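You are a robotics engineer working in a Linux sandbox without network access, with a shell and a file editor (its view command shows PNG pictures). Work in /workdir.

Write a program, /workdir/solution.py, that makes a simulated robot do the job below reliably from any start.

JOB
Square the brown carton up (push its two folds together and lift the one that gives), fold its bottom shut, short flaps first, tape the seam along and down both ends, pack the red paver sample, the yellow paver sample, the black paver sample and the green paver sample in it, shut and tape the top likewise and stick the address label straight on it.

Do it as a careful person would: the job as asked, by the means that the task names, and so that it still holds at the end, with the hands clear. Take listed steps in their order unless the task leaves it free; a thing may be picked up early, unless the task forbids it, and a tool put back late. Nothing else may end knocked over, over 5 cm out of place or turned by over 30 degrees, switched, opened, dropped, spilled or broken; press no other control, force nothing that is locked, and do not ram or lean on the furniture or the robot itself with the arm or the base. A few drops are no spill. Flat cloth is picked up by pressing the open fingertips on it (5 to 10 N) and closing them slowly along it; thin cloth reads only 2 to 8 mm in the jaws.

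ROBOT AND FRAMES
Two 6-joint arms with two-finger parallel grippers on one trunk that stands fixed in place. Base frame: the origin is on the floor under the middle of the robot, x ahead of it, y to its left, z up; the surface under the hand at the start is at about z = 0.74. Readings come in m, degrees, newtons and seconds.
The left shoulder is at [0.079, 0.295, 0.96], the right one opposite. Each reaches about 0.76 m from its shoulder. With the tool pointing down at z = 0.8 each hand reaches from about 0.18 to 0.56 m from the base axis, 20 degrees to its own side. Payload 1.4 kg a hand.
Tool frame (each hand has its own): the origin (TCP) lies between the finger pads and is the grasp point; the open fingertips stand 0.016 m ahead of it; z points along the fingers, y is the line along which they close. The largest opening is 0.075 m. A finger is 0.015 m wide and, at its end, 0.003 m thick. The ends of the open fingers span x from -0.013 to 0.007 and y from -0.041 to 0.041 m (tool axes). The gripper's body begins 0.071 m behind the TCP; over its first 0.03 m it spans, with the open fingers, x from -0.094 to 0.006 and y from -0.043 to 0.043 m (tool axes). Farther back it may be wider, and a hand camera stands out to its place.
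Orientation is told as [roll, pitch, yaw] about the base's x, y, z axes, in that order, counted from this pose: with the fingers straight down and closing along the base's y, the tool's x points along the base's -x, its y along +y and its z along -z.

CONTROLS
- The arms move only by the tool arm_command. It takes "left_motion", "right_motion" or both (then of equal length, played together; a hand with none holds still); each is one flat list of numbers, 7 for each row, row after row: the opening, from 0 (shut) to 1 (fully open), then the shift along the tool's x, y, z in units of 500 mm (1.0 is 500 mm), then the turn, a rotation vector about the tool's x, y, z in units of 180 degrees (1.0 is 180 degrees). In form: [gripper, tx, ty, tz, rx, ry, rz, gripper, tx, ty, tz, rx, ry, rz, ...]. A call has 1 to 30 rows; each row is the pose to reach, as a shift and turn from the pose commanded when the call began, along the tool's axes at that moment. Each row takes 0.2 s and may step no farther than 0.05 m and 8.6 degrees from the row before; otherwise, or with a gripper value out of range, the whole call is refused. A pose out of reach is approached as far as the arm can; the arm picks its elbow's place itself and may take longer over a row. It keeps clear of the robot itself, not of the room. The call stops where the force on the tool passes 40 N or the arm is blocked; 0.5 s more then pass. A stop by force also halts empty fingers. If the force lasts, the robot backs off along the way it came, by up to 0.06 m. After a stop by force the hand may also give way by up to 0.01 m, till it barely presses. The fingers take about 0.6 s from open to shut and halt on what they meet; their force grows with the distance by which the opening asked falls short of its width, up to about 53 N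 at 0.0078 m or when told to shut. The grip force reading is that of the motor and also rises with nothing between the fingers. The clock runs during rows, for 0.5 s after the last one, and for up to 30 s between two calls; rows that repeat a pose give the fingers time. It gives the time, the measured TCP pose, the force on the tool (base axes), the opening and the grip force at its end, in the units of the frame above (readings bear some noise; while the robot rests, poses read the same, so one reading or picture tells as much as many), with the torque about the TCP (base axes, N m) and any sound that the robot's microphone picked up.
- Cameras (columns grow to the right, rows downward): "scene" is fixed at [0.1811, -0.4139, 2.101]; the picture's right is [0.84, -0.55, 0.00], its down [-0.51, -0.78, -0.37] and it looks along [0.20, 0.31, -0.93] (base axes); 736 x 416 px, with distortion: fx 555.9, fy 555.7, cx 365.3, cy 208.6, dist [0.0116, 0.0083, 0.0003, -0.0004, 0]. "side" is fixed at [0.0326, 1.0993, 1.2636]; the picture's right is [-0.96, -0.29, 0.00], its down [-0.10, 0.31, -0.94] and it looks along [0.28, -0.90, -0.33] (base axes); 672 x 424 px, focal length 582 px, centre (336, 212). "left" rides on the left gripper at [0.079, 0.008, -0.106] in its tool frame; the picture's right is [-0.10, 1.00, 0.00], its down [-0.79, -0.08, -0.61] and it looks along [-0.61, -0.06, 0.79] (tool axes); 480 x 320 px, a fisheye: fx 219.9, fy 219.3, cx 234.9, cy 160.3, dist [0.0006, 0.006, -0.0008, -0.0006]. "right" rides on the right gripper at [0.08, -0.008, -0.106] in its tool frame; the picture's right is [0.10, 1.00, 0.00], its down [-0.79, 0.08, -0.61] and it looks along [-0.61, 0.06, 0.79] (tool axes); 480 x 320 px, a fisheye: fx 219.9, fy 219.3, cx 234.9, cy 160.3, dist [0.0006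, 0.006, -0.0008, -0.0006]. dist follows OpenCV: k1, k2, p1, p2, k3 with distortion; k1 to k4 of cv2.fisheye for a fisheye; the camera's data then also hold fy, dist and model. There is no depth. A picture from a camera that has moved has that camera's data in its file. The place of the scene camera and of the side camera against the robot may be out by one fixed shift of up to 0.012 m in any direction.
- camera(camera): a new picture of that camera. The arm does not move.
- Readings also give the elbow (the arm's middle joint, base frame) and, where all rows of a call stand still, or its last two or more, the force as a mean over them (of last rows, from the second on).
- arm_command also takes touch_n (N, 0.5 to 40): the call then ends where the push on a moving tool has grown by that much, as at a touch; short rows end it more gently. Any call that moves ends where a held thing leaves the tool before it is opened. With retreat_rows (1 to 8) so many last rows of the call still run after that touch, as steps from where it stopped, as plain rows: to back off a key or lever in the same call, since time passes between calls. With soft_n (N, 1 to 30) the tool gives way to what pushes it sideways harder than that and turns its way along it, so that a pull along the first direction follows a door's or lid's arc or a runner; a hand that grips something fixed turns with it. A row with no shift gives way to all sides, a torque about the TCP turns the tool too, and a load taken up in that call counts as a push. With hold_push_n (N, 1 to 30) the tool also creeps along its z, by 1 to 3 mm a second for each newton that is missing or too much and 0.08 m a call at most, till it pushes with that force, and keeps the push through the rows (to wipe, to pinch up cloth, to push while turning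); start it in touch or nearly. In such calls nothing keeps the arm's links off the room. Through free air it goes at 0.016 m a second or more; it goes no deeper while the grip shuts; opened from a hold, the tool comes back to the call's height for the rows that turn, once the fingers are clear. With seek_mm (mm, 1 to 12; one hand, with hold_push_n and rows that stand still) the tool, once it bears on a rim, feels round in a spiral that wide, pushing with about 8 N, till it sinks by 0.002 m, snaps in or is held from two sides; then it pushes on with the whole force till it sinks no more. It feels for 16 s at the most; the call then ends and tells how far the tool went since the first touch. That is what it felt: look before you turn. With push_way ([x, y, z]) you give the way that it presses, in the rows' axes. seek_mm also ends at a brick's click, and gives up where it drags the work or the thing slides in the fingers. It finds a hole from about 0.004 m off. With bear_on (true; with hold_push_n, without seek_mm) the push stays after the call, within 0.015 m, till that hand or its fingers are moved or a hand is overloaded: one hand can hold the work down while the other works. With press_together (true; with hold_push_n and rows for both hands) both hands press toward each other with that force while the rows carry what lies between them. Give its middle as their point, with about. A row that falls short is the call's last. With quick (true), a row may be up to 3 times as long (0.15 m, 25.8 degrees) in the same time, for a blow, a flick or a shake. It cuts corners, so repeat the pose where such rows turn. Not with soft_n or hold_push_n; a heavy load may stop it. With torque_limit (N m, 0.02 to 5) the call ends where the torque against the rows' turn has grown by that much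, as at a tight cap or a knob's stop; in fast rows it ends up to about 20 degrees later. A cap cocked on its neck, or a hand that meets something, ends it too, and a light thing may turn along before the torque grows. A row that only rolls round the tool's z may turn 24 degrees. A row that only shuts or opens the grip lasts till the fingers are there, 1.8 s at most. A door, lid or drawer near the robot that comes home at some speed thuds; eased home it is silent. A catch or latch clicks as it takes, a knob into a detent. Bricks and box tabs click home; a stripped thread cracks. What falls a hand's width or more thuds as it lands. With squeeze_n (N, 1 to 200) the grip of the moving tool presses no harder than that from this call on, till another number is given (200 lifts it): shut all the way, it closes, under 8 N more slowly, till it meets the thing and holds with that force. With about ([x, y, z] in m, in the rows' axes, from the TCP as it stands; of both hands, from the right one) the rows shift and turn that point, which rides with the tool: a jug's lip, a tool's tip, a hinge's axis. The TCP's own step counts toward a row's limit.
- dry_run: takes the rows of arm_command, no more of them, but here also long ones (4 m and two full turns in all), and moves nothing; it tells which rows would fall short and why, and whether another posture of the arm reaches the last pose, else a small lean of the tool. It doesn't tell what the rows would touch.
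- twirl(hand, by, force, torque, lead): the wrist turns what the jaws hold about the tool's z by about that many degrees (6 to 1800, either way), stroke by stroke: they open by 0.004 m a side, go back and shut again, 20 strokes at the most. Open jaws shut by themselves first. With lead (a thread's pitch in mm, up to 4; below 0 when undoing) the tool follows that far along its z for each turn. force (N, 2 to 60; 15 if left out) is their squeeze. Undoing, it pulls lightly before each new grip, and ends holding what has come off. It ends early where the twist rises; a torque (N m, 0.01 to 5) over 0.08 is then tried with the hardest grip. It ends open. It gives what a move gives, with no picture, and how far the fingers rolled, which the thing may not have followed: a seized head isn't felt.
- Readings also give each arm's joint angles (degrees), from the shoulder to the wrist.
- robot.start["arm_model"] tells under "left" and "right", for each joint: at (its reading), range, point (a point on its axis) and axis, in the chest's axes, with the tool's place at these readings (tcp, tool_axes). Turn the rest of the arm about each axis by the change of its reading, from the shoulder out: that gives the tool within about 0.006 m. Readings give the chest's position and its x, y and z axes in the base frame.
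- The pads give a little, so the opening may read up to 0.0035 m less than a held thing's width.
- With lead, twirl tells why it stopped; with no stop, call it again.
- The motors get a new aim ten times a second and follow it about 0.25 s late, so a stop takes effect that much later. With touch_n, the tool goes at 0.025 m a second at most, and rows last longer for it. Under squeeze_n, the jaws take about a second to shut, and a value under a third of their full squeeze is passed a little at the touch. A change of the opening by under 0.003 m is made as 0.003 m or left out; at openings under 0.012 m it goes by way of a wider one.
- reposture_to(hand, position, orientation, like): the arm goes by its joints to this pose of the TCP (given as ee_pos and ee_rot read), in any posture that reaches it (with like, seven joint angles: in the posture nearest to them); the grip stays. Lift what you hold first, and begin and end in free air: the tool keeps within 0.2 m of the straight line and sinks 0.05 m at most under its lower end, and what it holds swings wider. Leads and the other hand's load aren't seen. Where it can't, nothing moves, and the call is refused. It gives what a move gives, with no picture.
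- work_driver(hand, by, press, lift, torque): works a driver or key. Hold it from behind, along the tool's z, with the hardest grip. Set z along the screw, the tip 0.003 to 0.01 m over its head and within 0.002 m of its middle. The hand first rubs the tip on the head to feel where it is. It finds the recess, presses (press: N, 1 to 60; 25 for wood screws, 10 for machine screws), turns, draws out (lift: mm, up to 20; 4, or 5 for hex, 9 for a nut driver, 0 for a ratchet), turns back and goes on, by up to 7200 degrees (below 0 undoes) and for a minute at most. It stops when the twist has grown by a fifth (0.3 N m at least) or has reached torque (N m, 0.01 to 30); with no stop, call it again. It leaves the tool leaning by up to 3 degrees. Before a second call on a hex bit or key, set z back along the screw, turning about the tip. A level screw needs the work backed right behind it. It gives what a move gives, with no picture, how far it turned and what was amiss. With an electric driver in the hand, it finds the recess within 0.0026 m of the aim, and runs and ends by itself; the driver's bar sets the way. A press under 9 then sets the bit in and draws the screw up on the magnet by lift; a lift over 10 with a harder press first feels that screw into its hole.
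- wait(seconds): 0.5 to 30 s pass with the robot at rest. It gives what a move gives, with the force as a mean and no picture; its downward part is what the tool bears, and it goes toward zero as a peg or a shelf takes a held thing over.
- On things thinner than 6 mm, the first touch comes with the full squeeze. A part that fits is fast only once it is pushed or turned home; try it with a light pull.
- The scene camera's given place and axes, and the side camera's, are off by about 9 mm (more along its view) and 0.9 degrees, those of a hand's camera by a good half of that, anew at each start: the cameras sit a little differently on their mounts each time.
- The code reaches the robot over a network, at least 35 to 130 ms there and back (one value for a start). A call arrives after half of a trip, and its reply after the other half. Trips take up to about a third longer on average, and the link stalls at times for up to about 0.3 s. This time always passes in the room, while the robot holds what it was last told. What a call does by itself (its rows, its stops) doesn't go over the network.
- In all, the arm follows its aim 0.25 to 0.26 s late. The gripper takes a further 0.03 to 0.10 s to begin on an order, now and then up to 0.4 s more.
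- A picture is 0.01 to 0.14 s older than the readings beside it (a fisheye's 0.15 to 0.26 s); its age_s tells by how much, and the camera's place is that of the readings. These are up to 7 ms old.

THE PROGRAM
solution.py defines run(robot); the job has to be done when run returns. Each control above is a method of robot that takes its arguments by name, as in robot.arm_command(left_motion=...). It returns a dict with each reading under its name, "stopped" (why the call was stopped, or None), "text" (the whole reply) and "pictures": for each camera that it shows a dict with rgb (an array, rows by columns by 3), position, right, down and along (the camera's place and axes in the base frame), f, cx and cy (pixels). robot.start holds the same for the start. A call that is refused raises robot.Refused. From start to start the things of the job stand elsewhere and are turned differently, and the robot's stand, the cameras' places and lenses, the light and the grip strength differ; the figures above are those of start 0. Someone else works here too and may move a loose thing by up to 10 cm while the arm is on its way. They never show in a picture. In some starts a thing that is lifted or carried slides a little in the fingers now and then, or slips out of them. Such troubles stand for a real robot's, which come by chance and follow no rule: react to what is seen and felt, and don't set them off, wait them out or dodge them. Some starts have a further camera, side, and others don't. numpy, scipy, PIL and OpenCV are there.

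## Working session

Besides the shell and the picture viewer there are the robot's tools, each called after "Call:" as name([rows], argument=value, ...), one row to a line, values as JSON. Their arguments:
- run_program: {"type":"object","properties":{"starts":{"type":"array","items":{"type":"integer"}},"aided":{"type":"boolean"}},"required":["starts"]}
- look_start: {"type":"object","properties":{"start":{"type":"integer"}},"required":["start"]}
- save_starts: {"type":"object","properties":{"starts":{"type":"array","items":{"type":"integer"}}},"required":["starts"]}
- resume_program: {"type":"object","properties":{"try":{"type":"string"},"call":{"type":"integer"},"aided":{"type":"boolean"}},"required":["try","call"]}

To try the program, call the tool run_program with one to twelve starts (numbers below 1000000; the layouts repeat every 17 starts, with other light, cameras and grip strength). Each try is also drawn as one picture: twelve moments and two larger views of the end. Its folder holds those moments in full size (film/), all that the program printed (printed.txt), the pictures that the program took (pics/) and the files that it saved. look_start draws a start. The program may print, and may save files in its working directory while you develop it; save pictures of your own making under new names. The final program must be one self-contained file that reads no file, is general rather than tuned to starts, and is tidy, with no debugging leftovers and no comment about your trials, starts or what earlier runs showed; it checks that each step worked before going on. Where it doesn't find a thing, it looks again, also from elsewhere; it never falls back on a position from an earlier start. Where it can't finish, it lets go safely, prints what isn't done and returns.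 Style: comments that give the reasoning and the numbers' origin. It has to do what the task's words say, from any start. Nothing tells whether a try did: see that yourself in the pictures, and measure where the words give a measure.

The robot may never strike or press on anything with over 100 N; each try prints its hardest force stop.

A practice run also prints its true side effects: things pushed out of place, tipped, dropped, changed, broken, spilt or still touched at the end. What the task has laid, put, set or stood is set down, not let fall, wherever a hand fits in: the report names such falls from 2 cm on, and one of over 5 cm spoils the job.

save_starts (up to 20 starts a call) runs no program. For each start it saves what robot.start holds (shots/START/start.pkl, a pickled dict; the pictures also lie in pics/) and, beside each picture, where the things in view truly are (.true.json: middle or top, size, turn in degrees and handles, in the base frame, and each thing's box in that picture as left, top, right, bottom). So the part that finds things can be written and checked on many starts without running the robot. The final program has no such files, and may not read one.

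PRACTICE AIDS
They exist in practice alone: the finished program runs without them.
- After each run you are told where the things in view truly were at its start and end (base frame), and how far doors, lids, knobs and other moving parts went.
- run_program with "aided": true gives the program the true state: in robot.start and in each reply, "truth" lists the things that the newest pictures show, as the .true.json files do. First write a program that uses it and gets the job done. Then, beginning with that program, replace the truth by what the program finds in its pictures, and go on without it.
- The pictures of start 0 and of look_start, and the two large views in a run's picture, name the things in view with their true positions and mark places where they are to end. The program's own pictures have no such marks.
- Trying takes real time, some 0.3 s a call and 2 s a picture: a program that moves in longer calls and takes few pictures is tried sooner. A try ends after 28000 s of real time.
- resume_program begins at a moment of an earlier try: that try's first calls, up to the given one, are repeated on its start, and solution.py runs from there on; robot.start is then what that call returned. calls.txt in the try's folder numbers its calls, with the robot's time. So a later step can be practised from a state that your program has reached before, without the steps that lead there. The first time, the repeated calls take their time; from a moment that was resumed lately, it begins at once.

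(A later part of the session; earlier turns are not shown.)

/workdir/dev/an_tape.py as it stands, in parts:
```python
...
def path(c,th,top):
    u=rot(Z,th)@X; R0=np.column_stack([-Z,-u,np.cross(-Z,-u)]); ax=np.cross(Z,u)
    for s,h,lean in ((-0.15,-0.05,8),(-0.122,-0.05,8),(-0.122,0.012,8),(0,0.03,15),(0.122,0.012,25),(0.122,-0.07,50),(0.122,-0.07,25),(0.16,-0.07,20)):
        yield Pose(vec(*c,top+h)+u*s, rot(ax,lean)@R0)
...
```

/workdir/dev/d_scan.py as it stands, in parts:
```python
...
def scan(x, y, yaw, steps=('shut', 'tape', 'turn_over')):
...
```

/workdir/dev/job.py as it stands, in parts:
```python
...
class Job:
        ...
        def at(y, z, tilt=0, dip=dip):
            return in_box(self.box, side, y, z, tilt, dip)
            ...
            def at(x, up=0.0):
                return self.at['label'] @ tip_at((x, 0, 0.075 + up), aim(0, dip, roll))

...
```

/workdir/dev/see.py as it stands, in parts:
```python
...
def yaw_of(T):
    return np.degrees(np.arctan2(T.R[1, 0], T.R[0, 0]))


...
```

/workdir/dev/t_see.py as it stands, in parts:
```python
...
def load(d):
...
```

View /workdir/v/a.png

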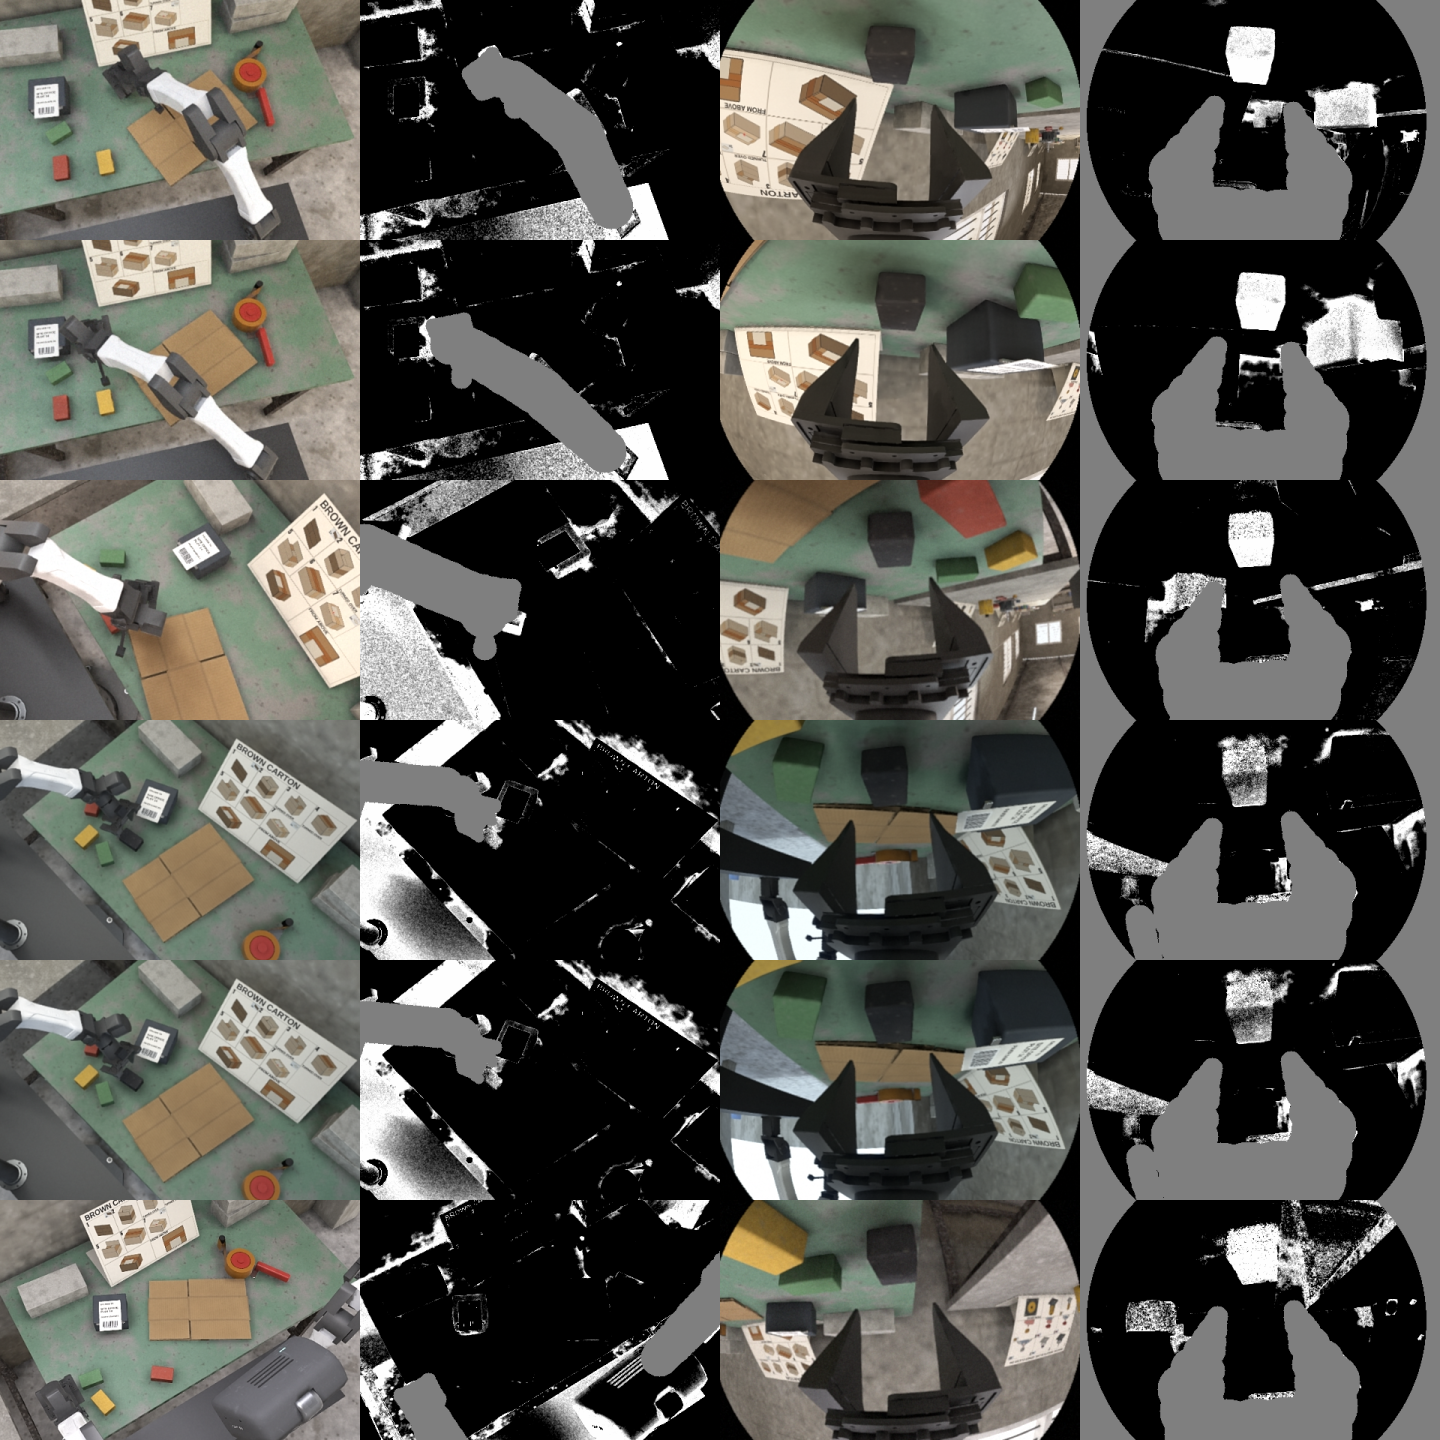

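```bash
cd /workdir; for s in 60 62 58 64; do echo "#### $s"; python dev/show.py 075_start$s "STEP 7" 17 | cut -c1-200; done; ls runs/075_start60 | grep "end0[5-7]"
```

```text
#### 60
/workdir/runs/075_start60
[192|400] === STEP 7 turn the carton upright
[194|400] FIT see_box:159 guess (.406 -.089 -61) got (.410 -.089 -60) [. 9.] share .99 true None ([.344, -.122, .864], -59.0, 90)
[195|406] turn_over:794 l e[1 -5 -1] F[0 0 0]
[196|411] turn_over:794 r e[-3 -1 -8] F[3 3 -2]
[197|413] turn_over:796 l e[-1 0 0] F[-1 -1 0] r e[-1 -1 -6] F[2 3 -3]
[198|414] turn_over:797 r e[0 -1 -3] F[2 2 -1]
[199|416] turn_over:797 r e[-1 -1 -3] F[2 2 -2]
[200|418] turn_over:798 l e[0 2 2] F[-9 -2 2] r e[-3 -3 -3] F[6 -2 -2]
[201|420] turn_over:799 l e[-2 1 -5] F[-9 0 -3] r e[-5 -5 -4] F[9 1 -1]
[203|425] turn_over:801 l e[1 -4 1] F[-10 -2 0] r e[-3 0 5] F[2 -3 -1]
[204|428] turn_over:802 l e[8 -4 15] F[-11 -3 6] r e[3 5 11] F[7 0 4]
[205|430] turn_over:803 l e[0 -3 -1] F[0 1 -1] r e[-1 -1 7] F[-6 -5 1]
[206|435] turn_over:806 r e[-1 -1 -1] F[1 -1 1]
[207|441] turn_over:807 l e[-2 -1 0] F[-5 0 -1]
[209|441] FIT see_box:159 guess (.405 -.120 -52) got (.407 -.125 -47) [. 9.] share .99 true (.409 -.122 -47) ([.351, -.172, .864], -47.0, | .409 -.122 -47 z864 lw87 rbf90 lbf90 fbf90 Kbf90
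[211|443] checkpoint 08 call 211 real 1168
[211|443] === STEP 8 pack the red paver
#### 62
/workdir/runs/075_start62
[194|388] === STEP 7 turn the carton upright
[196|388] FIT see_box:159 guess (.403 -.081 -60) got (.409 -.080 -60) [-. 9.] share .99 true None ([.34, -.114, .864], -59.0, 90)
[197|394] turn_over:794 l e[-3 -4 -3] F[0 0 0]
[198|400] turn_over:794 r e[-2 -1 -7] F[3 2 -1]
[199|401] turn_over:796 l e[-1 1 -1] F[0 0 0] r e[-1 -2 -8] F[1 2 -2]
[200|402] turn_over:797 l e[-1 0 -1] F[-2 0 0] r e[-1 -3 -4] F[0 -1 -1]
[201|404] turn_over:797 r e[1 0 -3] F[1 0 -2]
[202|406] turn_over:798 l e[1 2 3] F[-11 0 2] r e[-2 -3 -4] F[8 2 -1]
[203|408] turn_over:799 l e[-1 2 -4] F[-9 -1 -2] r e[-4 -5 -4] F[8 1 -2]
[205|413] turn_over:801 l e[1 2 1] F[-9 -2 0] r e[-1 -1 2] F[6 0 0]
[206|416] turn_over:802 l e[7 1 14] F[-12 -1 6] r e[3 4 10] F[6 0 2]
[207|418] turn_over:803 l e[-1 -1 -3] F[0 0 -2] r e[0 0 5] F[-5 -4 1]
[208|423] turn_over:806 r e[-1 0 -2] F[-1 0 0]
[209|429] turn_over:807 l e[-3 0 3] F[-8 0 -4]
[211|429] FIT see_box:159 guess (.405 -.120 -52) got (.408 -.121 -49) [1. 9.] share .99 true (.409 -.121 -49) ([.349, -.169, .864], -49.0, | .409 -.121 -49 z864 lw88 rbf90 lbf90 fbf90 Kbf90
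[213|430] checkpoint 08 call 213 real 1135
[213|430] === STEP 8 pack the red paver
#### 58
/workdir/runs/075_start58
[218|431] === STEP 7 turn the carton upright
[220|431] FIT see_box:159 guess (.409 -.085 -61) got (.426 -.028 -65) [-. 9.] share 1.00 true None ([.35, -.061, .864], -65.0, 90)
[221|436] turn_over:794 l e[-1 -3 -1] F[0 0 1]
[222|442] turn_over:794 r e[-1 -2 -7] F[0 0 -2]
[223|444] turn_over:796 l e[0 1 1] F[0 0 0] r e[0 -1 -8] F[2 2 -1]
[224|445] turn_over:797 r e[0 0 -2] F[2 4 -1]
[225|446] turn_over:797 r e[0 0 -2] F[1 3 -1]
[226|448] turn_over:798 l e[0 1 2] F[-10 -2 2] r e[-1 1 -1] F[9 3 -1]
[227|451] turn_over:799 l e[-2 -1 -6] F[-9 -2 -4] r e[-2 -5 -5] F[9 2 -2]
[229|457] turn_over:801 l e[0 -1 2] F[-9 -2 0] r e[0 -1 5] F[4 -1 0]
[230|459] turn_over:802 l e[9 0 15] F[-11 -2 6] r e[5 7 13] F[7 0 3]
[231|462] turn_over:803 l e[0 -2 -3] F[1 2 -1] r e[2 -1 6] F[-1 -1 1]
[232|467] turn_over:806 r e[-2 0 0] F[-1 -1 -1]
[233|473] turn_over:807 l e[-1 -1 1] F[-3 1 0]
[235|473] FIT see_box:159 guess (.405 -.120 -52) got (.407 -.126 -50) [-1. 9.] share .99 true (.403 -.128 -50) ([.343, -.176, .864], -49.0, | .403 -.128 -50 z864 lw88 rbf90 lbf90 fbf90 Kbf90
[237|474] checkpoint 08 call 237 real 1231
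[237|474] === STEP 8 pack the red paver
#### 64
/workdir/runs/075_start64
[233|452] === STEP 7 turn the carton upright
[235|452] FIT see_box:159 guess (.405 -.091 -55) got (.449 .079 -62) [. 9.] share .99 true None ([.441, .074, .936], -61.0, 137)
[236|456] turn_over:794 l e[-1 -2 0] F[0 -2 0]
[237|463] turn_over:794 r e[-4 2 6] F[1 1 1]
[238|464] turn_over:796 l e[0 -1 1] F[-1 -1 0] r e[0 2 2] F[1 2 0]
[239|465] turn_over:797 r e[0 2 0] F[1 4 0]
[240|467] turn_over:797 r e[0 -2 -3] F[0 0 0]
[241|469] turn_over:798 l e[2 1 2] F[-7 -1 1] r e[-5 -1 -6] F[6 0 -1]
[242|471] turn_over:799 l e[3 2 0] F[-5 1 0] r e[-6 -9 -16] F[7 3 -2]
[244|479] turn_over:801 l e[33 9 42] F[-3 -1 -1] r e[-40 -14 12] F[-5 -4 0]
[245|482] turn_over:802 l e[48 11 65] F[-2 0 4] r e[-41 -15 10] F[-2 -2 0]
[246|484] turn_over:803 l e[44 7 60] F[2 -1 6] r e[-2 -1 5] F[-3 -3 0]
[247|489] turn_over:806 r e[-3 0 -1] F[0 0 0]
[248|495] turn_over:807 l e[-3 1 -3] F[-5 0 -3]
[250|495] FIT see_box:159 guess (.405 -.120 -52) got (.435 -.014 -62) [-14. 9.] share .93 true (.476 .007 -63) ([.474, .011, .895], -63.0, | .476 .007 -63 z818 lw87 lbf89 fbf50 ltf8
[252|496] checkpoint 08 call 252 real 1387
[252|496] === STEP 8 pack the red paver
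p150_end05_scene.pk
p150_end05_scene.png
p191_end06_scene.pk
p191_end06_scene.png
p210_end07_scene.pk
p210_end07_scene.png
```

```bash
cd /workdir; for s in 64 58 60; do echo "#### $s"; python dev/show.py 075_start$s "STEP 6" 38 | grep -v "take:\|put:\|SEE\|checkpoint" | cut -c1-175; done
```

```text
#### 64
/workdir/runs/075_start64
[193|359] === STEP 6 tape the bottom
[205|384] tape:755 l e[-10 2 -5] F[-2 1 19] w44.6 r e[-3 0 -4] F[1 2 -4] w21.9
[207|384] FIT see_box:159 guess (.407 -.091 -55) got (.405 -.091 -55) [. 9.] share .99 true None ([.343, -.133, .864], -55.0, 90)
[208|386] tape:757 l e[-10 2 -5] F[-3 1 19] w44.6 r e[1 0 -4] F[1 3 -3] w21.9
[209|387] tape:758 l e[-10 2 -5] F[-2 0 19] w44.6 r e[-1 0 -4] F[2 1 -4] w21.9
[210|389] tape:758 l e[-10 2 -5] F[-2 1 18] w44.6 r e[1 0 -4] F[1 1 -5] w21.9
[211|391] ODD arm_command ['heard: rip']
[211|391] tape:759 l e[-10 2 -5] F[-2 1 19] w44.6 r e[1 0 -11] F[5 1 -7] w21.9 rip
[212|397] ODD arm_command ['heard: rip']
[212|397] tape:760 l e[-18 0 -7] F[-4 0 21] w44.8 r e[51 -19 -38] F[11 5 -1] w22.1 rip
[213|400] ODD arm_command ['heard: snap']
[213|400] tape:761 l e[3 -1 3] F[0 0 1] w44.6 r e[1 -14 -48] F[2 2 -2] w21.9 snap
[214|405] tape:766 l e[5 3 -1] F[3 -2 14] r e[-2 -15 -50] F[1 2 -2] w21.9
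[215|411] tape:769 l e[6 6 -4] F[3 0 14] r e[1 -12 -46] F[3 -4 -6] w21.9
[216|414] tape:770 l e[6 9 -5] F[3 1 15] r e[11 -7 1] F[1 -3 -2] w21.9
[217|417] tape:771 l e[6 9 -5] F[3 1 14] r e[38 -9 -3] F[1 0 -3] w21.9
[218|418] tape:773 l e[6 9 -5] F[2 1 13] r e[13 -8 -2] F[3 -6 -4] w21.9
[219|421] tape:775 l e[0 -1 9] F[-1 -2 1]
[220|426] tape:776 l e[1 -1 -1] F[1 0 -1]
[221|428] tape:777 r e[1 -1 1] F[4 -2 -4] w21.9
[222|430] tape:779 r e[-2 2 -8] F[0 0 -5] w21.9
#### 58
/workdir/runs/075_start58
[177|340] === STEP 6 tape the bottom
[188|364] tape:755 l e[-9 -1 -4] F[-3 -1 19] w44.6 r e[-1 0 -4] F[2 3 -3] w22.0
[190|364] FIT see_box:159 guess (.410 -.086 -61) got (.409 -.085 -61) [. 9.] share .99 true None ([.335, -.123, .864], -6.0, 90)
[191|366] tape:757 l e[-9 0 -4] F[-3 -1 19] w44.6 r e[0 1 -4] F[3 4 -1] w22.0
[192|368] tape:758 l e[-9 0 -4] F[-4 0 17] w44.6 r e[1 0 -4] F[2 3 -3] w22.0
[193|369] tape:758 l e[-9 0 -4] F[-3 -2 19] w44.6 r e[1 0 -5] F[1 2 -3] w22.0
[194|372] ODD arm_command ['heard: rip']
[194|372] tape:759 l e[-9 0 -4] F[-4 -2 19] w44.6 r e[1 -2 -10] F[6 0 -6] w22.0 rip
[195|377] ODD arm_command ['heard: rip, rip, rip']
[195|377] tape:760 l e[-9 0 -4] F[-4 -1 18] w44.6 r e[2 -1 1] F[2 -1 2] w22.0 rip, rip, rip
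[196|380] tape:761 l e[0 -1 -1] F[2 0 0] w44.6 r e[1 -1 1] F[1 -2 3] w22.0
[197|386] tape:766 l e[-1 0 -4] F[-1 -5 9] r e[1 -1 1] F[1 -2 2] w22.0
[198|392] ODD arm_command ['heard: rip, rip, rip']
[198|392] tape:769 l e[-1 0 -4] F[-1 -3 10] r e[1 -1 1] F[1 -1 2] w22.0 rip, rip, rip
[199|394] ODD arm_command ['right hand out of reach, approached as far as the arm can: row 8 (row 8: the arm would meet the other arm; short by 0.008 m and 1.0 degrees)']
[199|394] tape:770 l e[-4 6 -4] F[-1 -3 9] r e[0 0 0] F[16 -8 -6] w22.0 STOP right hand out of reach, approached as far as the arm can: row 8 (row 8: the arm would mee
[200|395] ODD arm_command ['right hand out of reach, approached as far as the arm can: row 1 (row 1: the arm would meet the other arm; short by 0.014 m and 3.0 degrees)']
[200|395] tape:771 l e[-4 6 -4] F[-1 -3 10] r e[0 0 0] F[6 -4 -2] w22.0 STOP right hand out of reach, approached as far as the arm can: row 1 (row 1: the arm would mee
[201|396] ODD arm_command ['right hand out of reach, approached as far as the arm can: row 1 (row 1: the arm would meet the other arm; short by 0.013 m and 3.0 degrees)']
[201|396] tape:773 l e[-4 6 -4] F[-1 -3 10] r e[0 0 0] F[8 -3 -3] w22.0 STOP right hand out of reach, approached as far as the arm can: row 1 (row 1: the arm would mee
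[202|397] ODD arm_command ['left hand out of reach, approached as far as the arm can: row 1 (row 1: the arm would meet the other arm; short by 0.012 m and 2.0 degrees)']
[202|397] tape:775 l e[0 0 0] F[-1 -3 10] STOP left hand out of reach, approached as far as the arm can: row 1 (row 1: the arm would meet
[203|402] tape:776 l e[2 -3 0] F[-1 1 0]
[205|407] tape:777 r e[1 -1 0] F[2 -2 -4] w22.0
[206|409] ODD arm_command ['heard: snap']
[206|409] tape:779 r e[-4 2 -14] F[0 1 -6] w22.0 snap
#### 60
/workdir/runs/075_start60
[151|302] === STEP 6 tape the bottom
[163|328] tape:755 l e[-8 0 -2] F[-4 0 17] w44.7 r e[0 1 -1] F[0 2 -1] w21.8
[165|328] FIT see_box:159 guess (.405 -.087 -60) got (.406 -.089 -61) [. 9.] share .98 true None ([.339, -.123, .864], -6.0, 90)
[166|330] tape:757 l e[-8 0 -2] F[-3 -1 17] w44.7 r e[1 1 -6] F[2 4 -4] w21.8
[167|332] tape:758 l e[-8 0 -2] F[-4 -1 18] w44.7 r e[2 1 -4] F[1 1 -4] w21.8
[168|333] tape:758 l e[-8 0 -2] F[-3 -1 18] w44.7 r e[1 0 -3] F[2 2 -5] w21.8
[169|336] ODD arm_command ['heard: rip']
[169|336] tape:759 l e[-8 0 -2] F[-3 -1 18] w44.7 r e[0 -2 -9] F[4 -1 -7] w21.8 rip
[170|341] ODD arm_command ['heard: rip, rip, rip']
[170|341] tape:760 l e[-8 0 -2] F[-2 -1 18] w44.7 r e[1 0 0] F[2 0 2] w21.8 rip, rip, rip
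[171|344] tape:761 l e[0 0 -1] F[3 1 0] w44.7 r e[1 0 0] F[2 0 2] w21.8
[172|350] tape:766 l e[1 2 -3] F[0 -2 10] r e[1 0 0] F[1 0 2] w21.8
[173|356] ODD arm_command ['heard: rip, rip, rip']
[173|356] tape:769 l e[0 2 -3] F[0 -2 10] r e[4 -1 -1] F[0 0 3] w21.8 rip, rip, rip
[174|360] tape:770 l e[-5 10 -3] F[-1 0 11] r e[49 1 42] F[13 -5 -2] w21.8
[175|362] ODD arm_command ['heard: snap']
[175|362] tape:771 l e[1 3 -3] F[1 0 11] r e[47 -10 20] F[1 0 2] w21.8 snap
[176|364] ODD arm_command ['right hand out of reach, approached as far as the arm can: row 3 (row 3: the arm would meet the other arm; short by 0.006 m and 2.0 degrees)']
[176|364] tape:773 l e[1 3 -3] F[1 0 11] r e[0 0 0] F[6 -3 2] w21.8 STOP right hand out of reach, approached as far as the arm can: row 3 (row 3: the arm would mee
[177|366] tape:775 l e[13 17 3] F[2 2 2]
[178|372] tape:776 l e[-3 2 0] F[0 0 -1]
[179|375] tape:777 r e[3 -1 5] F[4 -3 -5] w21.8
[180|377] tape:779 r e[-4 -1 -14] F[2 -1 -8] w21.8
```

```bash
cd /workdir; for s in 51 56 57 58 60 62 64; do echo "#### $s"; python - <<E
import pickle,sys; sys.path.insert(0,'dev')
from job import *
j=pickle.load(open('runs/075_start$s/ck_03.pkl','rb'))[1]; print('spot', j.spot.p[:2].round(3), 'edge', round(j.edge,3), 'feeder', j.at['label'].p[:2].round(3), 'tube', j.box.p[:2].round(3), round(yaw_of(j.box)), round(j.corner))
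E
python dev/show.py 075_start$s "STEP 3" 200 | awk '/STEP 6/{exit} /FIT see_box/' | sed 's/FIT see_box:159//; s/ (\[.*//' | cut -c1-120; done; sed -n 212,214p runs/075_start64/trace.txt | cut -c1-900
```

```text
#### 51
spot [ 0.405 -0.12 ] edge 0.272 feeder [0.581 0.117] tube [ 0.461 -0.141] -79 83
[122|237]  guess (.409 -.126 -52) got (.416 -.119 -52) [-4. 7.] share .98 true (.412 -.118 -52)
[137|269]  guess (.403 -.096 -52) got (.402 -.093 -52) [1. 9.] share .98 true (.402 -.097 -53)
[152|291]  guess (.402 -.093 -52) got (.403 -.099 -53) [-6. 9.] share .98 true (.402 -.098 -53)
#### 56
spot [ 0.405 -0.12 ] edge 0.172 feeder [0.477 0.233] tube [ 0.47  -0.051] -82 84
[131|241]  guess (.409 -.126 -52) got (.413 -.120 -52) [-5. 72.] share .97 true (.408 -.123 -52)
[148|276]  guess (.401 -.099 -52) got (.403 -.101 -53) [-7. 9.] share .98 true (.399 -.103 -52)
[161|294]  guess (.403 -.101 -53) got (.404 -.102 -53) [-7. 9.] share .99 true (.399 -.102 -53)
[175|323]  guess (.404 -.102 -53) got (.411 -.076 -64) [-9. 9.] share .98 true (.408 -.078 -63)
#### 57
spot [ 0.435 -0.11 ] edge 0.324 feeder [0.693 0.142] tube [ 0.471 -0.165] -81 85
[163|299]  guess (.439 -.116 -52) got (.447 -.109 -51) [-4. 69.] share .97 true (.447 -.113 -52)
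#### 58
spot [ 0.405 -0.12 ] edge 0.228 feeder [0.554 0.188] tube [ 0.473 -0.083] -84 82
[120|229]  guess (.409 -.126 -52) got (.413 -.122 -53) [-5. 73.] share .97 true (.406 -.126 -52)
[137|265]  guess (.402 -.102 -53) got (.403 -.107 -54) [-1. 9.] share .99 true (.396 -.106 -53)
[152|288]  guess (.403 -.107 -54) got (.402 -.109 -53) [-9. 9.] share .99 true (.394 -.108 -52)
[166|317]  guess (.402 -.109 -53) got (.410 -.086 -61) [-11. 91.] share .99 true (.404 -.086 -60)
#### 60
spot [ 0.405 -0.12 ] edge 0.216 feeder [0.528 0.219] tube [ 0.453 -0.058] -70 84
[97|194]  guess (.409 -.126 -52) got (.413 -.123 -52) [-6. 71.] share .98 true (.413 -.122 -52)
[112|226]  guess (.401 -.101 -52) got (.404 -.107 -53) [-8. 9.] share .98 true (.404 -.103 -53)
[127|249]  guess (.404 -.107 -53) got (.401 -.108 -53) [-6. 9.] share .99 true (.401 -.105 -52)
[140|278]  guess (.401 -.108 -53) got (.405 -.087 -60) [-6. 9.] share .97 true (.407 -.086 -60)
#### 62
spot [ 0.405 -0.12 ] edge 0.272 feeder [0.599 0.165] tube [ 0.48  -0.085] -79 83
[99|190]  guess (.409 -.126 -52) got (.415 -.118 -52) [-5. 68.] share .98 true (.412 -.115 -52)
[116|226]  guess (.401 -.092 -52) got (.403 -.096 -53) [-6. 9.] share .99 true (.401 -.092 -53)
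[129|245]  guess (.403 -.096 -53) got (.400 -.099 -51) [-7. 9.] share .99 true (.399 -.095 -52)
[141|271]  guess (.400 -.099 -51) got (.405 -.084 -59) [-7. 9.] share .98 true (.403 -.079 -59)
#### 64
spot [ 0.405 -0.12 ] edge 0.22 feeder [0.598 0.131] tube [ 0.437 -0.057] -73 83
[138|255]  guess (.409 -.126 -52) got (.413 -.119 -53) [-6. 73.] share .96 true (.415 -.119 -52)
[153|286]  guess (.402 -.099 -53) got (.403 -.103 -55) [-9. 9.] share .99 true (.406 -.101 -54)
[168|307]  guess (.403 -.103 -55) got (.400 -.106 -52) [-1. 9.] share .99 true (.402 -.103 -52)
[182|336]  guess (.400 -.106 -52) got (.407 -.091 -55) [-1. 9.] share .99 true (.410 -.088 -55)
212 arm_command {} time_s: 396.6; left_ee_pos: [0.353, -0.0155, 0.927]; left_ee_rot: [0.8, -42.3, -54.8]; left_ft_force: [-2.3, 3.7, 21.2]; left_ft_torque: [-0.11, 0.13, -0.12]; left_grip_width: 0.0448; left_grasp_force: 0.7; left_joint angles: [45.8, 9.8, 0.0, 113.8, 14.4, 84.8, -6.7]; left_elbow: [0.1048, 0.2531, 1.2201]; right_ee_pos: [0.4305, -0.1446, 1.0639]; right_ee_rot: [-42.5, -51.1, 65.7]; right_ft_force: [9.9, -6.0, -0.8]; right_ft_torque: [-1.14, -0.86, 0.37]; right_grip_width: 0.0221; right_grasp_force: 56.2; right_joint angles: [30.2, -13.0, 0.0, 118.4, 12.9, 102.5, -21.9]; right_elbow: [0.0261, -0.32, 1.2171]; right joints allow a turn about the tool's z of: [130.0, -100.0]; chest position: [-0.0001, -0.0001, 0.9601]; chest axes: [[1.0, 0.0, 0.0001], [0.0, 1.0, 0.0001], [-0.0001, -0.0001, 1.0]]; heard: rip
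213 arm_command {} time_s: 399.6; left_ee_pos: [0.3441, -0.0037, 0.972]; left_ee_rot: [2.2, -47.0, -57.1]; left_ft_force: [0.1, -0.3, 0.6]; left_ft_torque: [0.02, -0.06, -0.02]; left_grip_width: 0.0446; left_grasp_force: 0.6; left_joint angles: [45.2, 1.0, 0.0, 115.5, 16.8, 83.6, -8.1]; left_elbow: [0.0771, 0.282, 1.2239]; right_ee_pos: [0.4056, -0.1009, 1.0545]; right_ee_rot: [-23.0, -57.4, 56.0]; right_ft_force: [2.8, -0.3, -1.7]; right_ft_torque: [0.1, -0.11, 0.05]; right_grip_width: 0.0219; right_grasp_force: 55.6; right_joint angles: [32.5, -13.2, 0.0, 118.4, 14.6, 92.8, -12.4]; right_elbow: [0.0261, -0.3221, 1.2171]; left joints allow a turn about the tool's z of: [110.0, -130.0]; chest position: [-0.0, 0.0, 0.9601]; chest axes: [[1.0, 0.0, -0.0001], [0.0, 1.0, 0.0], [0.0001, 0.0, 1.0]]; heard: snap
214 arm_command {} time_s: 405.2; left_ee_pos: [0.4115, 0.0254, 0.9203]; left_ee_rot: [-65.4, -8.1, -11.8]; left_ft_force: [0.3, -4.0, 14.3]; left_ft_torque: [1.14, -0.2, -0.13]; left_grip_width: 0.0; left_grasp_force: 40.8; left_joint angles: [17.8, 37.6, 0.0, 90.7, 31.3, 26.1, 13.6]; left_elbow: [0.233, 0.2448, 1.169]; right_ee_pos: [0.4033, -0.0986, 1.053]; right_ee_rot: [-21.5, -57.5, 55.2]; right_ft_force: [2.1, 0.1, -2.3]; right_ft_torque: [0.18, -0.07, -0.01]; right_grip_width: 0.0219; right_grasp_force: 56.3; right_joint angles: [32.6, -13.2, 0.0, 118.5, 14.8, 92.1, -11.9]; right_elbow: [0.0261, -0.3221, 1.2171]; left joints allow a turn about the tool's z of: [130.0, -110.0]; chest position: [-0.0001, -0.0002, 0.9601]; chest axes: [[1.0, 0.0, 0.0002], [0.0, 1.0, 0.0002], [-0.0002, -0.0002, 1.0]]
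```

```bash
cd /workdir; for s in 51 56; do echo "#### $s"; python dev/show.py 075_start$s "STEP 5" 24 | grep -v checkpoint | cut -c1-150; done; echo "### 57";  python dev/show.py 075_start57 "STEP 4" 24 | cut -c1-170; cat dev/d_scan.py
```

```text
#### 51
/workdir/runs/075_start51
[149|287] === STEP 5 fold the bottom shut long
[150|291] G:683 l e[2 1 -2] F[0 0 0] w34.1 r e[4 -5 -15] F[1 3 2] w46.4
[152|291] FIT see_box:159 guess (.402 -.093 -52) got (.403 -.099 -53) [-6. 9.] share .98 true (.402 -.098 -53) ([.34, -.143, .864], -52.0,
[153|294] G:685 l e[-1 1 0] F[-1 0 0] w34.1 r e[4 -6 -15] F[2 3 2] w46.4
[154|295] G:686 l e[-1 0 0] F[1 0 2] w13.0 r e[4 -6 -15] F[1 2 1] w46.4
[155|297] G:687 l e[2 1 3] F[0 0 4] w13.0 r e[5 -6 -15] F[1 1 3] w46.4
[156|302] G:690 l e[1 4 -1] F[-1 0 9] w12.1 r e[5 -6 -15] F[1 2 3] w46.2
[157|304] G:698 l e[1 4 -1] F[-2 0 9] w11.9 r e[0 2 0] F[0 2 0] w64.0
[158|307] G:700 l e[1 1 2] F[-1 -1 11] w11.4 r e[-1 0 -2] F[1 2 -1]
[159|308] G:701 l e[1 1 2] F[-3 -1 11] w11.4 r e[-1 -1 -1] F[0 1 -1]
[160|310] G:701 l e[1 1 2] F[-2 -1 11] w11.4 r e[-1 0 -1] F[1 1 0]
[161|313] G:702 l e[4 4 4] F[-2 -1 11] w13.0 r e[3 6 4] F[-1 -3 9]
[162|316] G:706 l e[-1 0 -2] F[0 0 -1] w27.5 r e[-6 -18 -24] F[0 0 2]
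[163|318] G:707 r e[-8 -41 -48] F[-2 -3 -1] | .373 -.018 -54 z864 lw89 rbf81 lbf86 fbf25 Kbf-7
[167|318] end real 851
#### 56
/workdir/runs/075_start56
[158|290] === STEP 5 fold the bottom shut long
[159|294] G:683 l e[1 1 -3] F[1 0 -2] w34.0 r e[4 -4 -12] F[1 4 3] w46.5
[161|294] FIT see_box:159 guess (.403 -.101 -53) got (.404 -.102 -53) [-7. 9.] share .99 true (.399 -.102 -53) ([.337, -.148, .864], -53.0,
[162|296] G:685 l e[-1 1 0] F[-2 1 0] w34.0 r e[4 -4 -12] F[2 3 4] w46.5
[163|298] G:686 l e[0 2 1] F[1 0 1] w13.0 r e[3 -4 -12] F[1 2 3] w46.5
[164|300] G:687 l e[0 1 1] F[0 1 5] w13.0 r e[4 -4 -12] F[1 2 2] w46.5
[165|304] G:690 l e[1 5 0] F[-4 -1 9] w12.5 r e[4 -5 -12] F[0 1 2] w46.5
[166|307] G:698 l e[0 4 0] F[-3 0 9] w12.5 r e[2 2 0] F[2 1 2] w63.5
[167|310] G:700 l e[1 0 4] F[-2 -1 11] w12.0 r e[0 1 -1] F[0 0 -1]
[168|311] G:701 l e[1 0 4] F[-2 -2 11] w12.0 r e[0 -1 -3] F[-1 1 -1]
[169|312] G:701 l e[1 0 4] F[-2 -1 12] w12.0 r e[-1 0 -1] F[0 -1 -1]
[170|315] G:702 l e[4 3 5] F[0 -1 11] w11.5 r e[3 8 6] F[-2 -2 7]
[171|319] G:706 l e[0 1 -1] F[2 1 -1] w28.5 r e[-9 1 2] F[-1 0 8]
[172|320] G:707 r e[1 8 2] F[-1 2 11]
[173|323] G:714 l e[-4 -1 2] F[-1 -1 -1] w52.5 r e[1 8 2] F[-1 1 11]
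[175|323] FIT see_box:159 guess (.404 -.102 -53) got (.411 -.076 -64) [-9. 9.] share .98 true (.408 -.078 -63) ([.338, -.11, .864], -64.0,
[176|326] G:716 l e[-1 0 5] F[-2 0 0] w52.5 r e[0 8 2] F[-2 1 11]
[177|327] G:717 l e[-1 1 5] F[-3 -1 0] w2.5 r e[0 8 2] F[0 1 9]
[178|332] G:720 l e[-1 -1 1] F[-3 -2 4] w2.5 r e[0 8 2] F[0 1 10]
[179|334] G:723 l e[0 2 5] F[0 0 0] w2.5 r e[0 8 2] F[-2 -1 10]
[180|335] G:724 l e[0 2 5] F[1 1 2] w22.5 r e[0 8 2] F[0 0 11]
[181|337] G:725 l e[1 1 2] F[0 -1 0] w22.5 r e[0 8 2] F[-1 0 11]
[182|339] G:730 l e[-1 0 1] F[1 0 0] w44.5 r e[0 8 2] F[-1 1 11]
[183|342] G:731 l e[-6 0 -2] F[-3 -1 14] w44.5 r e[1 8 1] F[-1 -1 11]
### 57
/workdir/runs/075_start57
[160|297] === STEP 4 fold the bottom shut short
[161|299] SR:625 l e[-5 -3 1] F[-2 0 -1] w52.4
[163|299] FIT see_box:159 guess (.439 -.116 -52) got (.447 -.109 -51) [-4. 69.] share .97 true (.447 -.113 -52) ([.374, -.137, .864], -51.0,
[164|302] pinch_flap:609 l e[-4 0 -4] F[0 0 -1] w52.4
[165|303] pinch_flap:610 l e[-4 0 -4] F[2 1 1] w2.7
[166|308] SR:630 r e[1 0 -6] F[6 5 2]
[167|310] SR:631 r e[1 -3 -6] F[1 3 1]
[168|311] SR:631 r e[2 1 -4] F[4 5 2]
[169|314] SR:633 r e[17 -5 2] F[8 -2 4]
[170|316] SR:635 r e[41 -1 8] F[12 1 8]
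[171|318] SR:637 r e[-1 -4 5] F[-3 -5 -1]
[172|320] SR:630 r e[1 -1 -8] F[2 2 0]
[173|321] SR:631 r e[2 -2 -4] F[2 1 0]
[174|323] SR:631 r e[1 -2 -4] F[1 2 0]
[175|326] SR:633 r e[11 -8 0] F[6 -1 2]
[176|328] SR:635 r e[37 -7 5] F[12 1 9]
[177|330] SR:637 r e[-1 -4 6] F[-2 -2 0]
[178|331] SR:630 r e[0 -1 -7] F[5 5 2]
[179|333] SR:631 r e[2 -3 -2] F[2 1 0]
[180|334] SR:631 r e[1 -2 -2] F[0 0 -1]
[181|337] SR:633 r e[10 -6 -3] F[8 1 4]
[182|339] SR:635 r e[36 -8 -2] F[11 -1 6]
[183|341] SR:637 r e[-1 -3 2] F[-1 -2 -2] | .433 -.077 -50 z864 lw88 Kbf-5
[187|341] end real 861
from dry import *
def scan(x, y, yaw, steps=('shut', 'tape', 'turn_over')):
    bot = Bot(pickle.load(open('/workdir/shots/9/start.pkl', 'rb'))); j = Dry(bot); j.lay = 9; bot.job, bot.rig = j, j.rig; watch(j, bot)
    j.survey(); j.wall, j.edge = 0.9, 0.2; j.at = {'gun': on_table(0.45, -0.5, 45)}; j.gun_spot = j.at['gun']; j.spot = j.box = on_table(x, y, yaw); j.corner = 90; j.box_size(BOTTOM + FLAP); err = ''
    try:
        for s in steps: getattr(j, s)()
    except Failed as e: err = str(e)[:40]
    bad = {}
    for n, m, gap, t, g in bot.seen:
        n = n.replace('fold_', '').replace('_flaps', '').replace('_flap', '')
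        for k, v, lim in [(s[0], v, 12) for s, v in m.items()] + [('gap', int(gap * 1000) - 12, 14), ('fix', int(g * 1000), 0)]:
            if v < lim: bad[n.split(':')[0] + '.' + k] = min((v, n.split(':')[1]), bad.get(n.split(':')[0] + '.' + k, (99,)))
    print(x, y, yaw, ' '.join(f'{k}{v[1]}={v[0]}' for k, v in bad.items()), err, flush=True)
if __name__ == '__main__':
    for x in map(float, sys.argv[1:]):
        for y in (-0.07, -0.11, -0.15):
            for yaw in (-44, -52): scan(x, y, yaw)
```

```bash
cd /workdir; for s in 51 56 58 60 62 64; do echo "#### $s"; python dev/show.py 075_start$s "STEP 4" 40 | awk '/STEP 5/{exit} /SR:63[3-9]|SR:64[0-9]|SL:/' | sed 's/ w[0-9.]*//g' | cut -c1-100 | paste -sd'|' | cut -c1-1100; done; cd dev; timeout 500 python - <<'E'
from d_scan import *
for x in (0.38, 0.41, 0.435):
    for y in (-0.11, -0.14, -0.17):
        for yaw in (-46, -54): scan(x, y, yaw)
E
```

```text
#### 51
[128|252] SR:633 r e[6 -3 -2] F[5 0 3]|[129|254] SR:635 r e[6 -1 2] F[4 3 6]|[130|256] SR:637 r e[0 -2 1] F[0 0 0]|[131|258] SR:643 r e[-2 -1 -7] F[-1 -2 -2]|[132|261] SR:645 r e[1 -3 -7] F[-2 1 2]|[136|269] SL:660 l e[-1 -2 -1] F[0 0 0] r e[4 -4 -15] F[2 5 3]|[138|271] SL:663 l e[0 -1 -3] F[0 -1 -1] r e[4 -4 -15] F[2 3 2]|[139|272] SL:664 l e[-1 1 -3] F[1 0 -1] r e[4 -4 -15] F[2 3 3]|[140|274] SL:664 l e[0 -1 -2] F[0 1 -1] r e[4 -4 -15] F[1 4 3]|[141|276] SL:667 l e[6 1 3] F[0 0 1] r e[2 -4 -14] F[2 3 3]|[142|277] SL:667 l e[2 1 -2] F[-5 0 0] r e[0 -5 -15] F[4 1 2]|[143|278] SL:667 l e[-6 2 -7] F[-7 -1 1] r e[1 -5 -15] F[2 -1 0]|[144|280] SL:667 l e[-5 1 -3] F[-6 -1 2] r e[2 -5 -15] F[1 1 1]|[145|282] SL:667 l e[1 1 3] F[-2 -1 5] r e[3 -5 -15] F[-2 -2 1]|[146|283] SL:667 l e[3 2 2] F[1 0 3] r e[4 -5 -15] F[2 3 2]|[147|286] SL:671 l e[0 0 -3] F[-1 0 -1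] r e[4 -5 -14] F[1 4 2] | .402 -.098 -53 z864 lw88 rbf118 lbf
#### 56
[137|255] SR:633 r e[5 -2 -2] F[5 0 2]|[138|257] SR:635 r e[5 0 1] F[1 1 5]|[139|259] SR:637 r e[-1 -1 2] F[1 0 1]|[140|261] SR:643 r e[-1 -3 -10] F[-1 1 -3]|[141|264] SR:645 r e[0 -1 11] F[3 2 12]|[142|265] SR:648 r e[4 1 2] F[1 1 1]|[143|268] SR:645 r e[-4 -4 -6] F[-3 -1 3]|[147|276] SL:660 l e[-1 0 -1] F[1 0 1] r e[4 -3 -11] F[2 4 3]|[149|278] SL:663 l e[-1 -1 -1] F[-1 0 -1] r e[5 -3 -11] F[1 3 3]|[150|279] SL:667 l e[0 0 1] F[-5 0 -1] r e[1 -3 -11] F[4 3 3]|[151|281] SL:667 l e[0 1 1] F[-7 -1 -1] r e[0 -3 -11] F[6 3 4]|[152|282] SL:667 l e[1 1 0] F[-6 0 0] r e[1 -3 -11] F[2 1 2]|[153|284] SL:667 l e[3 0 2] F[-3 0 3] r e[1 -3 -11] F[2 2 2]|[154|285] SL:667 l e[7 1 6] F[0 0 4] r e[2 -4 -12] F[2 2 3]|[155|287] SL:667 l e[-2 0 -8] F[2 1 3] r e[3 -4 -12] F[1 3 3]|[156|289] SL:671 l e[1 0 -3] F[1 0 0] r e[4 -4 -12] F[1 3 3] | .399 -.102 -53 z864 lw89 rbf114 lbf57
#### 58
[126|244] SR:633 r e[2 -2 -2] F[3 1 2]|[127|246] SR:635 r e[3 -3 2] F[4 2 7]|[128|248] SR:637 r e[0 1 1] F[-1 -2 -1]|[129|250] SR:643 r e[-2 0 -8] F[5 7 2]|[130|252] SR:645 r e[-1 2 16] F[2 0 11]|[131|254] SR:648 r e[3 1 1] F[-1 -2 -1]|[132|257] SR:645 r e[-3 -2 -6] F[-2 0 3]|[136|265] SL:660 l e[0 0 -1] F[0 0 0] r e[5 -2 -12] F[1 3 3]|[138|267] SL:663 l e[0 -2 -1] F[1 0 0] r e[5 -2 -12] F[1 4 3]|[139|268] SL:664 l e[2 0 0] F[0 0 -1] r e[5 -2 -12] F[1 4 2]|[140|270] SL:664 l e[-1 -1 -2] F[1 1 0] r e[5 -2 -12] F[1 5 3]|[141|272] SL:667 l e[-2 0 0] F[-4 0 -1] r e[2 -1 -12] F[3 3 4]|[142|273] SL:667 l e[0 1 -1] F[-6 0 1] r e[1 -1 -11] F[6 4 4]|[143|274] SL:667 l e[-1 1 -2] F[-8 -1 1] r e[2 -1 -11] F[5 4 3]|[144|276] SL:667 l e[-1 1 1] F[-5 -1 2] r e[2 -2 -12] F[4 6 2]|[145|278] SL:667 l e[4 2 4] F[0 -1 4] r e[3 -2 -12] F[1 2 2]|[146|280] SL:667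 l e[-4 1 -9] F[2 0 3] r e[4 -3 -12] F[0 2 2]|[147|282] SL:671 l e[1 0 -3] F[1 1 0] r e[4 -3 -12] F[0 0 3] | .394 -.108 -52 z864 lw88 rbf117 lbf58
#### 60
[103|209] SR:633 r e[2 -4 -3] F[4 -1 2]|[104|211] SR:635 r e[3 -3 1] F[3 -1 4]|[105|213] SR:637 r e[-1 0 1] F[-2 -3 -3]|[106|215] SR:643 r e[-1 -2 -10] F[0 1 0]|[107|218] SR:645 r e[5 -4 -6] F[-2 -2 3]|[111|226] SL:660 l e[0 -1 -2] F[1 0 1] r e[7 -3 -12] F[2 4 3]|[113|228] SL:663 l e[0 -1 -5] F[-2 -1 -2] r e[7 -3 -12] F[2 4 3]|[114|230] SL:664 l e[-3 0 -5] F[1 0 0] r e[7 -3 -12] F[2 3 3]|[115|231] SL:664 l e[2 0 -1] F[-1 -1 -3] r e[7 -3 -12] F[2 3 3]|[116|233] SL:667 l e[0 0 2] F[-5 0 -1] r e[4 -4 -12] F[4 2 2]|[117|235] SL:667 l e[0 0 1] F[-5 -1 1] r e[2 -4 -12] F[4 -1 2]|[118|236] SL:667 l e[0 0 -2] F[-7 -1 1] r e[3 -4 -12] F[4 0 2]|[119|238] SL:667 l e[1 1 1] F[-2 -1 2] r e[4 -5 -12] F[1 -2 1]|[120|240] SL:667 l e[5 0 6] F[-1 0 4] r e[4 -4 -12] F[0 0 0]|[121|241] SL:667 l e[-4 2 -8] F[2 1 2] r e[4 -7 -13] F[-2 -2 1]|[122|244] SL:671 l e[0 0 -4] F[0 1 0] r e[4 -7 -13] F[-1 -1 1] | .401 -.105 -52 z864 lw89 rbf117 lbf
#### 62
[105|205] SR:633 r e[3 -3 0] F[4 1 2]|[106|207] SR:635 r e[4 -2 5] F[1 -1 5]|[107|209] SR:637 r e[0 0 3] F[-2 -3 -1]|[108|211] SR:643 r e[-1 -1 -8] F[2 4 0]|[109|214] SR:645 r e[0 0 11] F[1 1 9]|[110|215] SR:648 r e[3 1 1] F[2 1 0]|[111|218] SR:645 r e[-6 -4 -6] F[-6 -3 2]|[115|226] SL:660 l e[1 -1 -1] F[4 0 2] r e[4 -3 -11] F[1 2 2]|[117|228] SL:663 l e[0 -1 0] F[1 1 0] r e[4 -3 -11] F[1 3 3]|[118|230] SL:667 l e[1 1 1] F[-4 0 -1] r e[1 -3 -11] F[2 2 2]|[119|231] SL:667 l e[1 1 0] F[-3 0 2] r e[0 -3 -11] F[5 4 3]|[120|232] SL:667 l e[-2 1 -3] F[-6 0 2] r e[0 -3 -11] F[1 -2 0]|[121|234] SL:667 l e[0 0 0] F[-4 0 2] r e[1 -3 -11] F[4 3 4]|[122|236] SL:667 l e[4 1 4] F[-1 0 5] r e[3 -3 -11] F[2 4 3]|[123|237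] SL:667 l e[-3 0 -7] F[2 0 3] r e[3 -4 -11] F[1 0 2]|[124|240] SL:671 l e[-1 0 -5] F[0 -1 -3] r e[3 -4 -11] F[0 1 1] | .399 -.095 -52 z864 lw88 rbf114 lb
#### 64
[144|269] SR:633 r e[4 -3 -1] F[6 0 3]|[145|271] SR:635 r e[5 -2 2] F[3 -1 5]|[146|273] SR:637 r e[0 -1 4] F[-1 -3 0]|[147|275] SR:643 r e[-1 0 -5] F[1 1 -1]|[148|278] SR:645 r e[1 -3 -5] F[-2 -2 2]|[152|286] SL:660 l e[-1 -1 -3] F[1 0 2] r e[5 -2 -10] F[1 3 3]|[154|288] SL:663 l e[-1 -1 -4] F[-2 -1 -3] r e[5 -2 -10] F[1 3 3]|[155|289] SL:664 l e[-2 -1 -4] F[-1 -1 -2] r e[5 -2 -10] F[1 3 3]|[156|290] SL:664 l e[-1 0 -2] F[0 0 -1] r e[5 -3 -11] F[1 4 2]|[157|292] SL:667 l e[-1 3 0] F[-3 -1 1] r e[3 -2 -10] F[3 1 3]|[158|293] SL:667 l e[0 1 -2] F[-4 1 2] r e[2 -3 -10] F[5 2 3]|[159|295] SL:667 l e[-2 1 -2] F[-5 0 0] r e[2 -3 -10] F[2 1 2]|[160|296] SL:667 l e[0 1 0] F[-4 -1 3] r e[3 -2 -10] F[1 0 2]|[161|298] SL:667 l e[3 2 4] F[-3 -1 3] r e[4 -3 -10] F[2 2 2]|[162|300] SL:667 l e[-6 0 -12] F[2 0 4] r e[5 -4 -11] F[0 2 2]|[163|302] SL:671 l e[0 0 -3] F[0 0 -2] r e[5 -4 -11] F[0 1 2] | .402 -.103 -52 z864 lw88 rbf115 lbf5
0.38 -0.11 -46 long.fix687=-3 turn_over.l807=4 
0.38 -0.11 -54  
0.38 -0.14 -46 right.gap654=7 long.fix687=-2 turn_over.l794=4 
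0.38 -0.14 -54  
0.38 -0.17 -46 right.r630=9 right.gap654=-3 left.gap660=4 long.fix687=-2 turn_over.l794=1 
0.38 -0.17 -54  
0.41 -0.11 -46 right.r643=8 right.gap654=12 turn_over.l807=9 
0.41 -0.11 -54 tape.gap770=13 
0.41 -0.14 -46 right.r643=5 right.gap654=2 left.gap660=9 turn_over.l807=5 
0.41 -0.14 -54  
0.41 -0.17 -46 right.r643=1 right.gap654=-8 left.gap660=-2 turn_over.l794=5 turn_over.r794=7 
0.41 -0.17 -54 right.gap654=11 
0.435 -0.11 -46 right.r630=8 the right hand cannot reach (0.5602 -0.1
0.435 -0.11 -54 right.r643=10 tape.gap770=9 
0.435 -0.14 -46 right.r630=4 the right hand cannot reach (0.5602 -0.2
0.435 -0.14 -54 right.r643=9 
0.435 -0.17 -46 right.l625=9 right.r630=0 the right hand cannot reach (0.5437 -0.2
0.435 -0.17 -54 right.r643=5 right.gap654=8 
```

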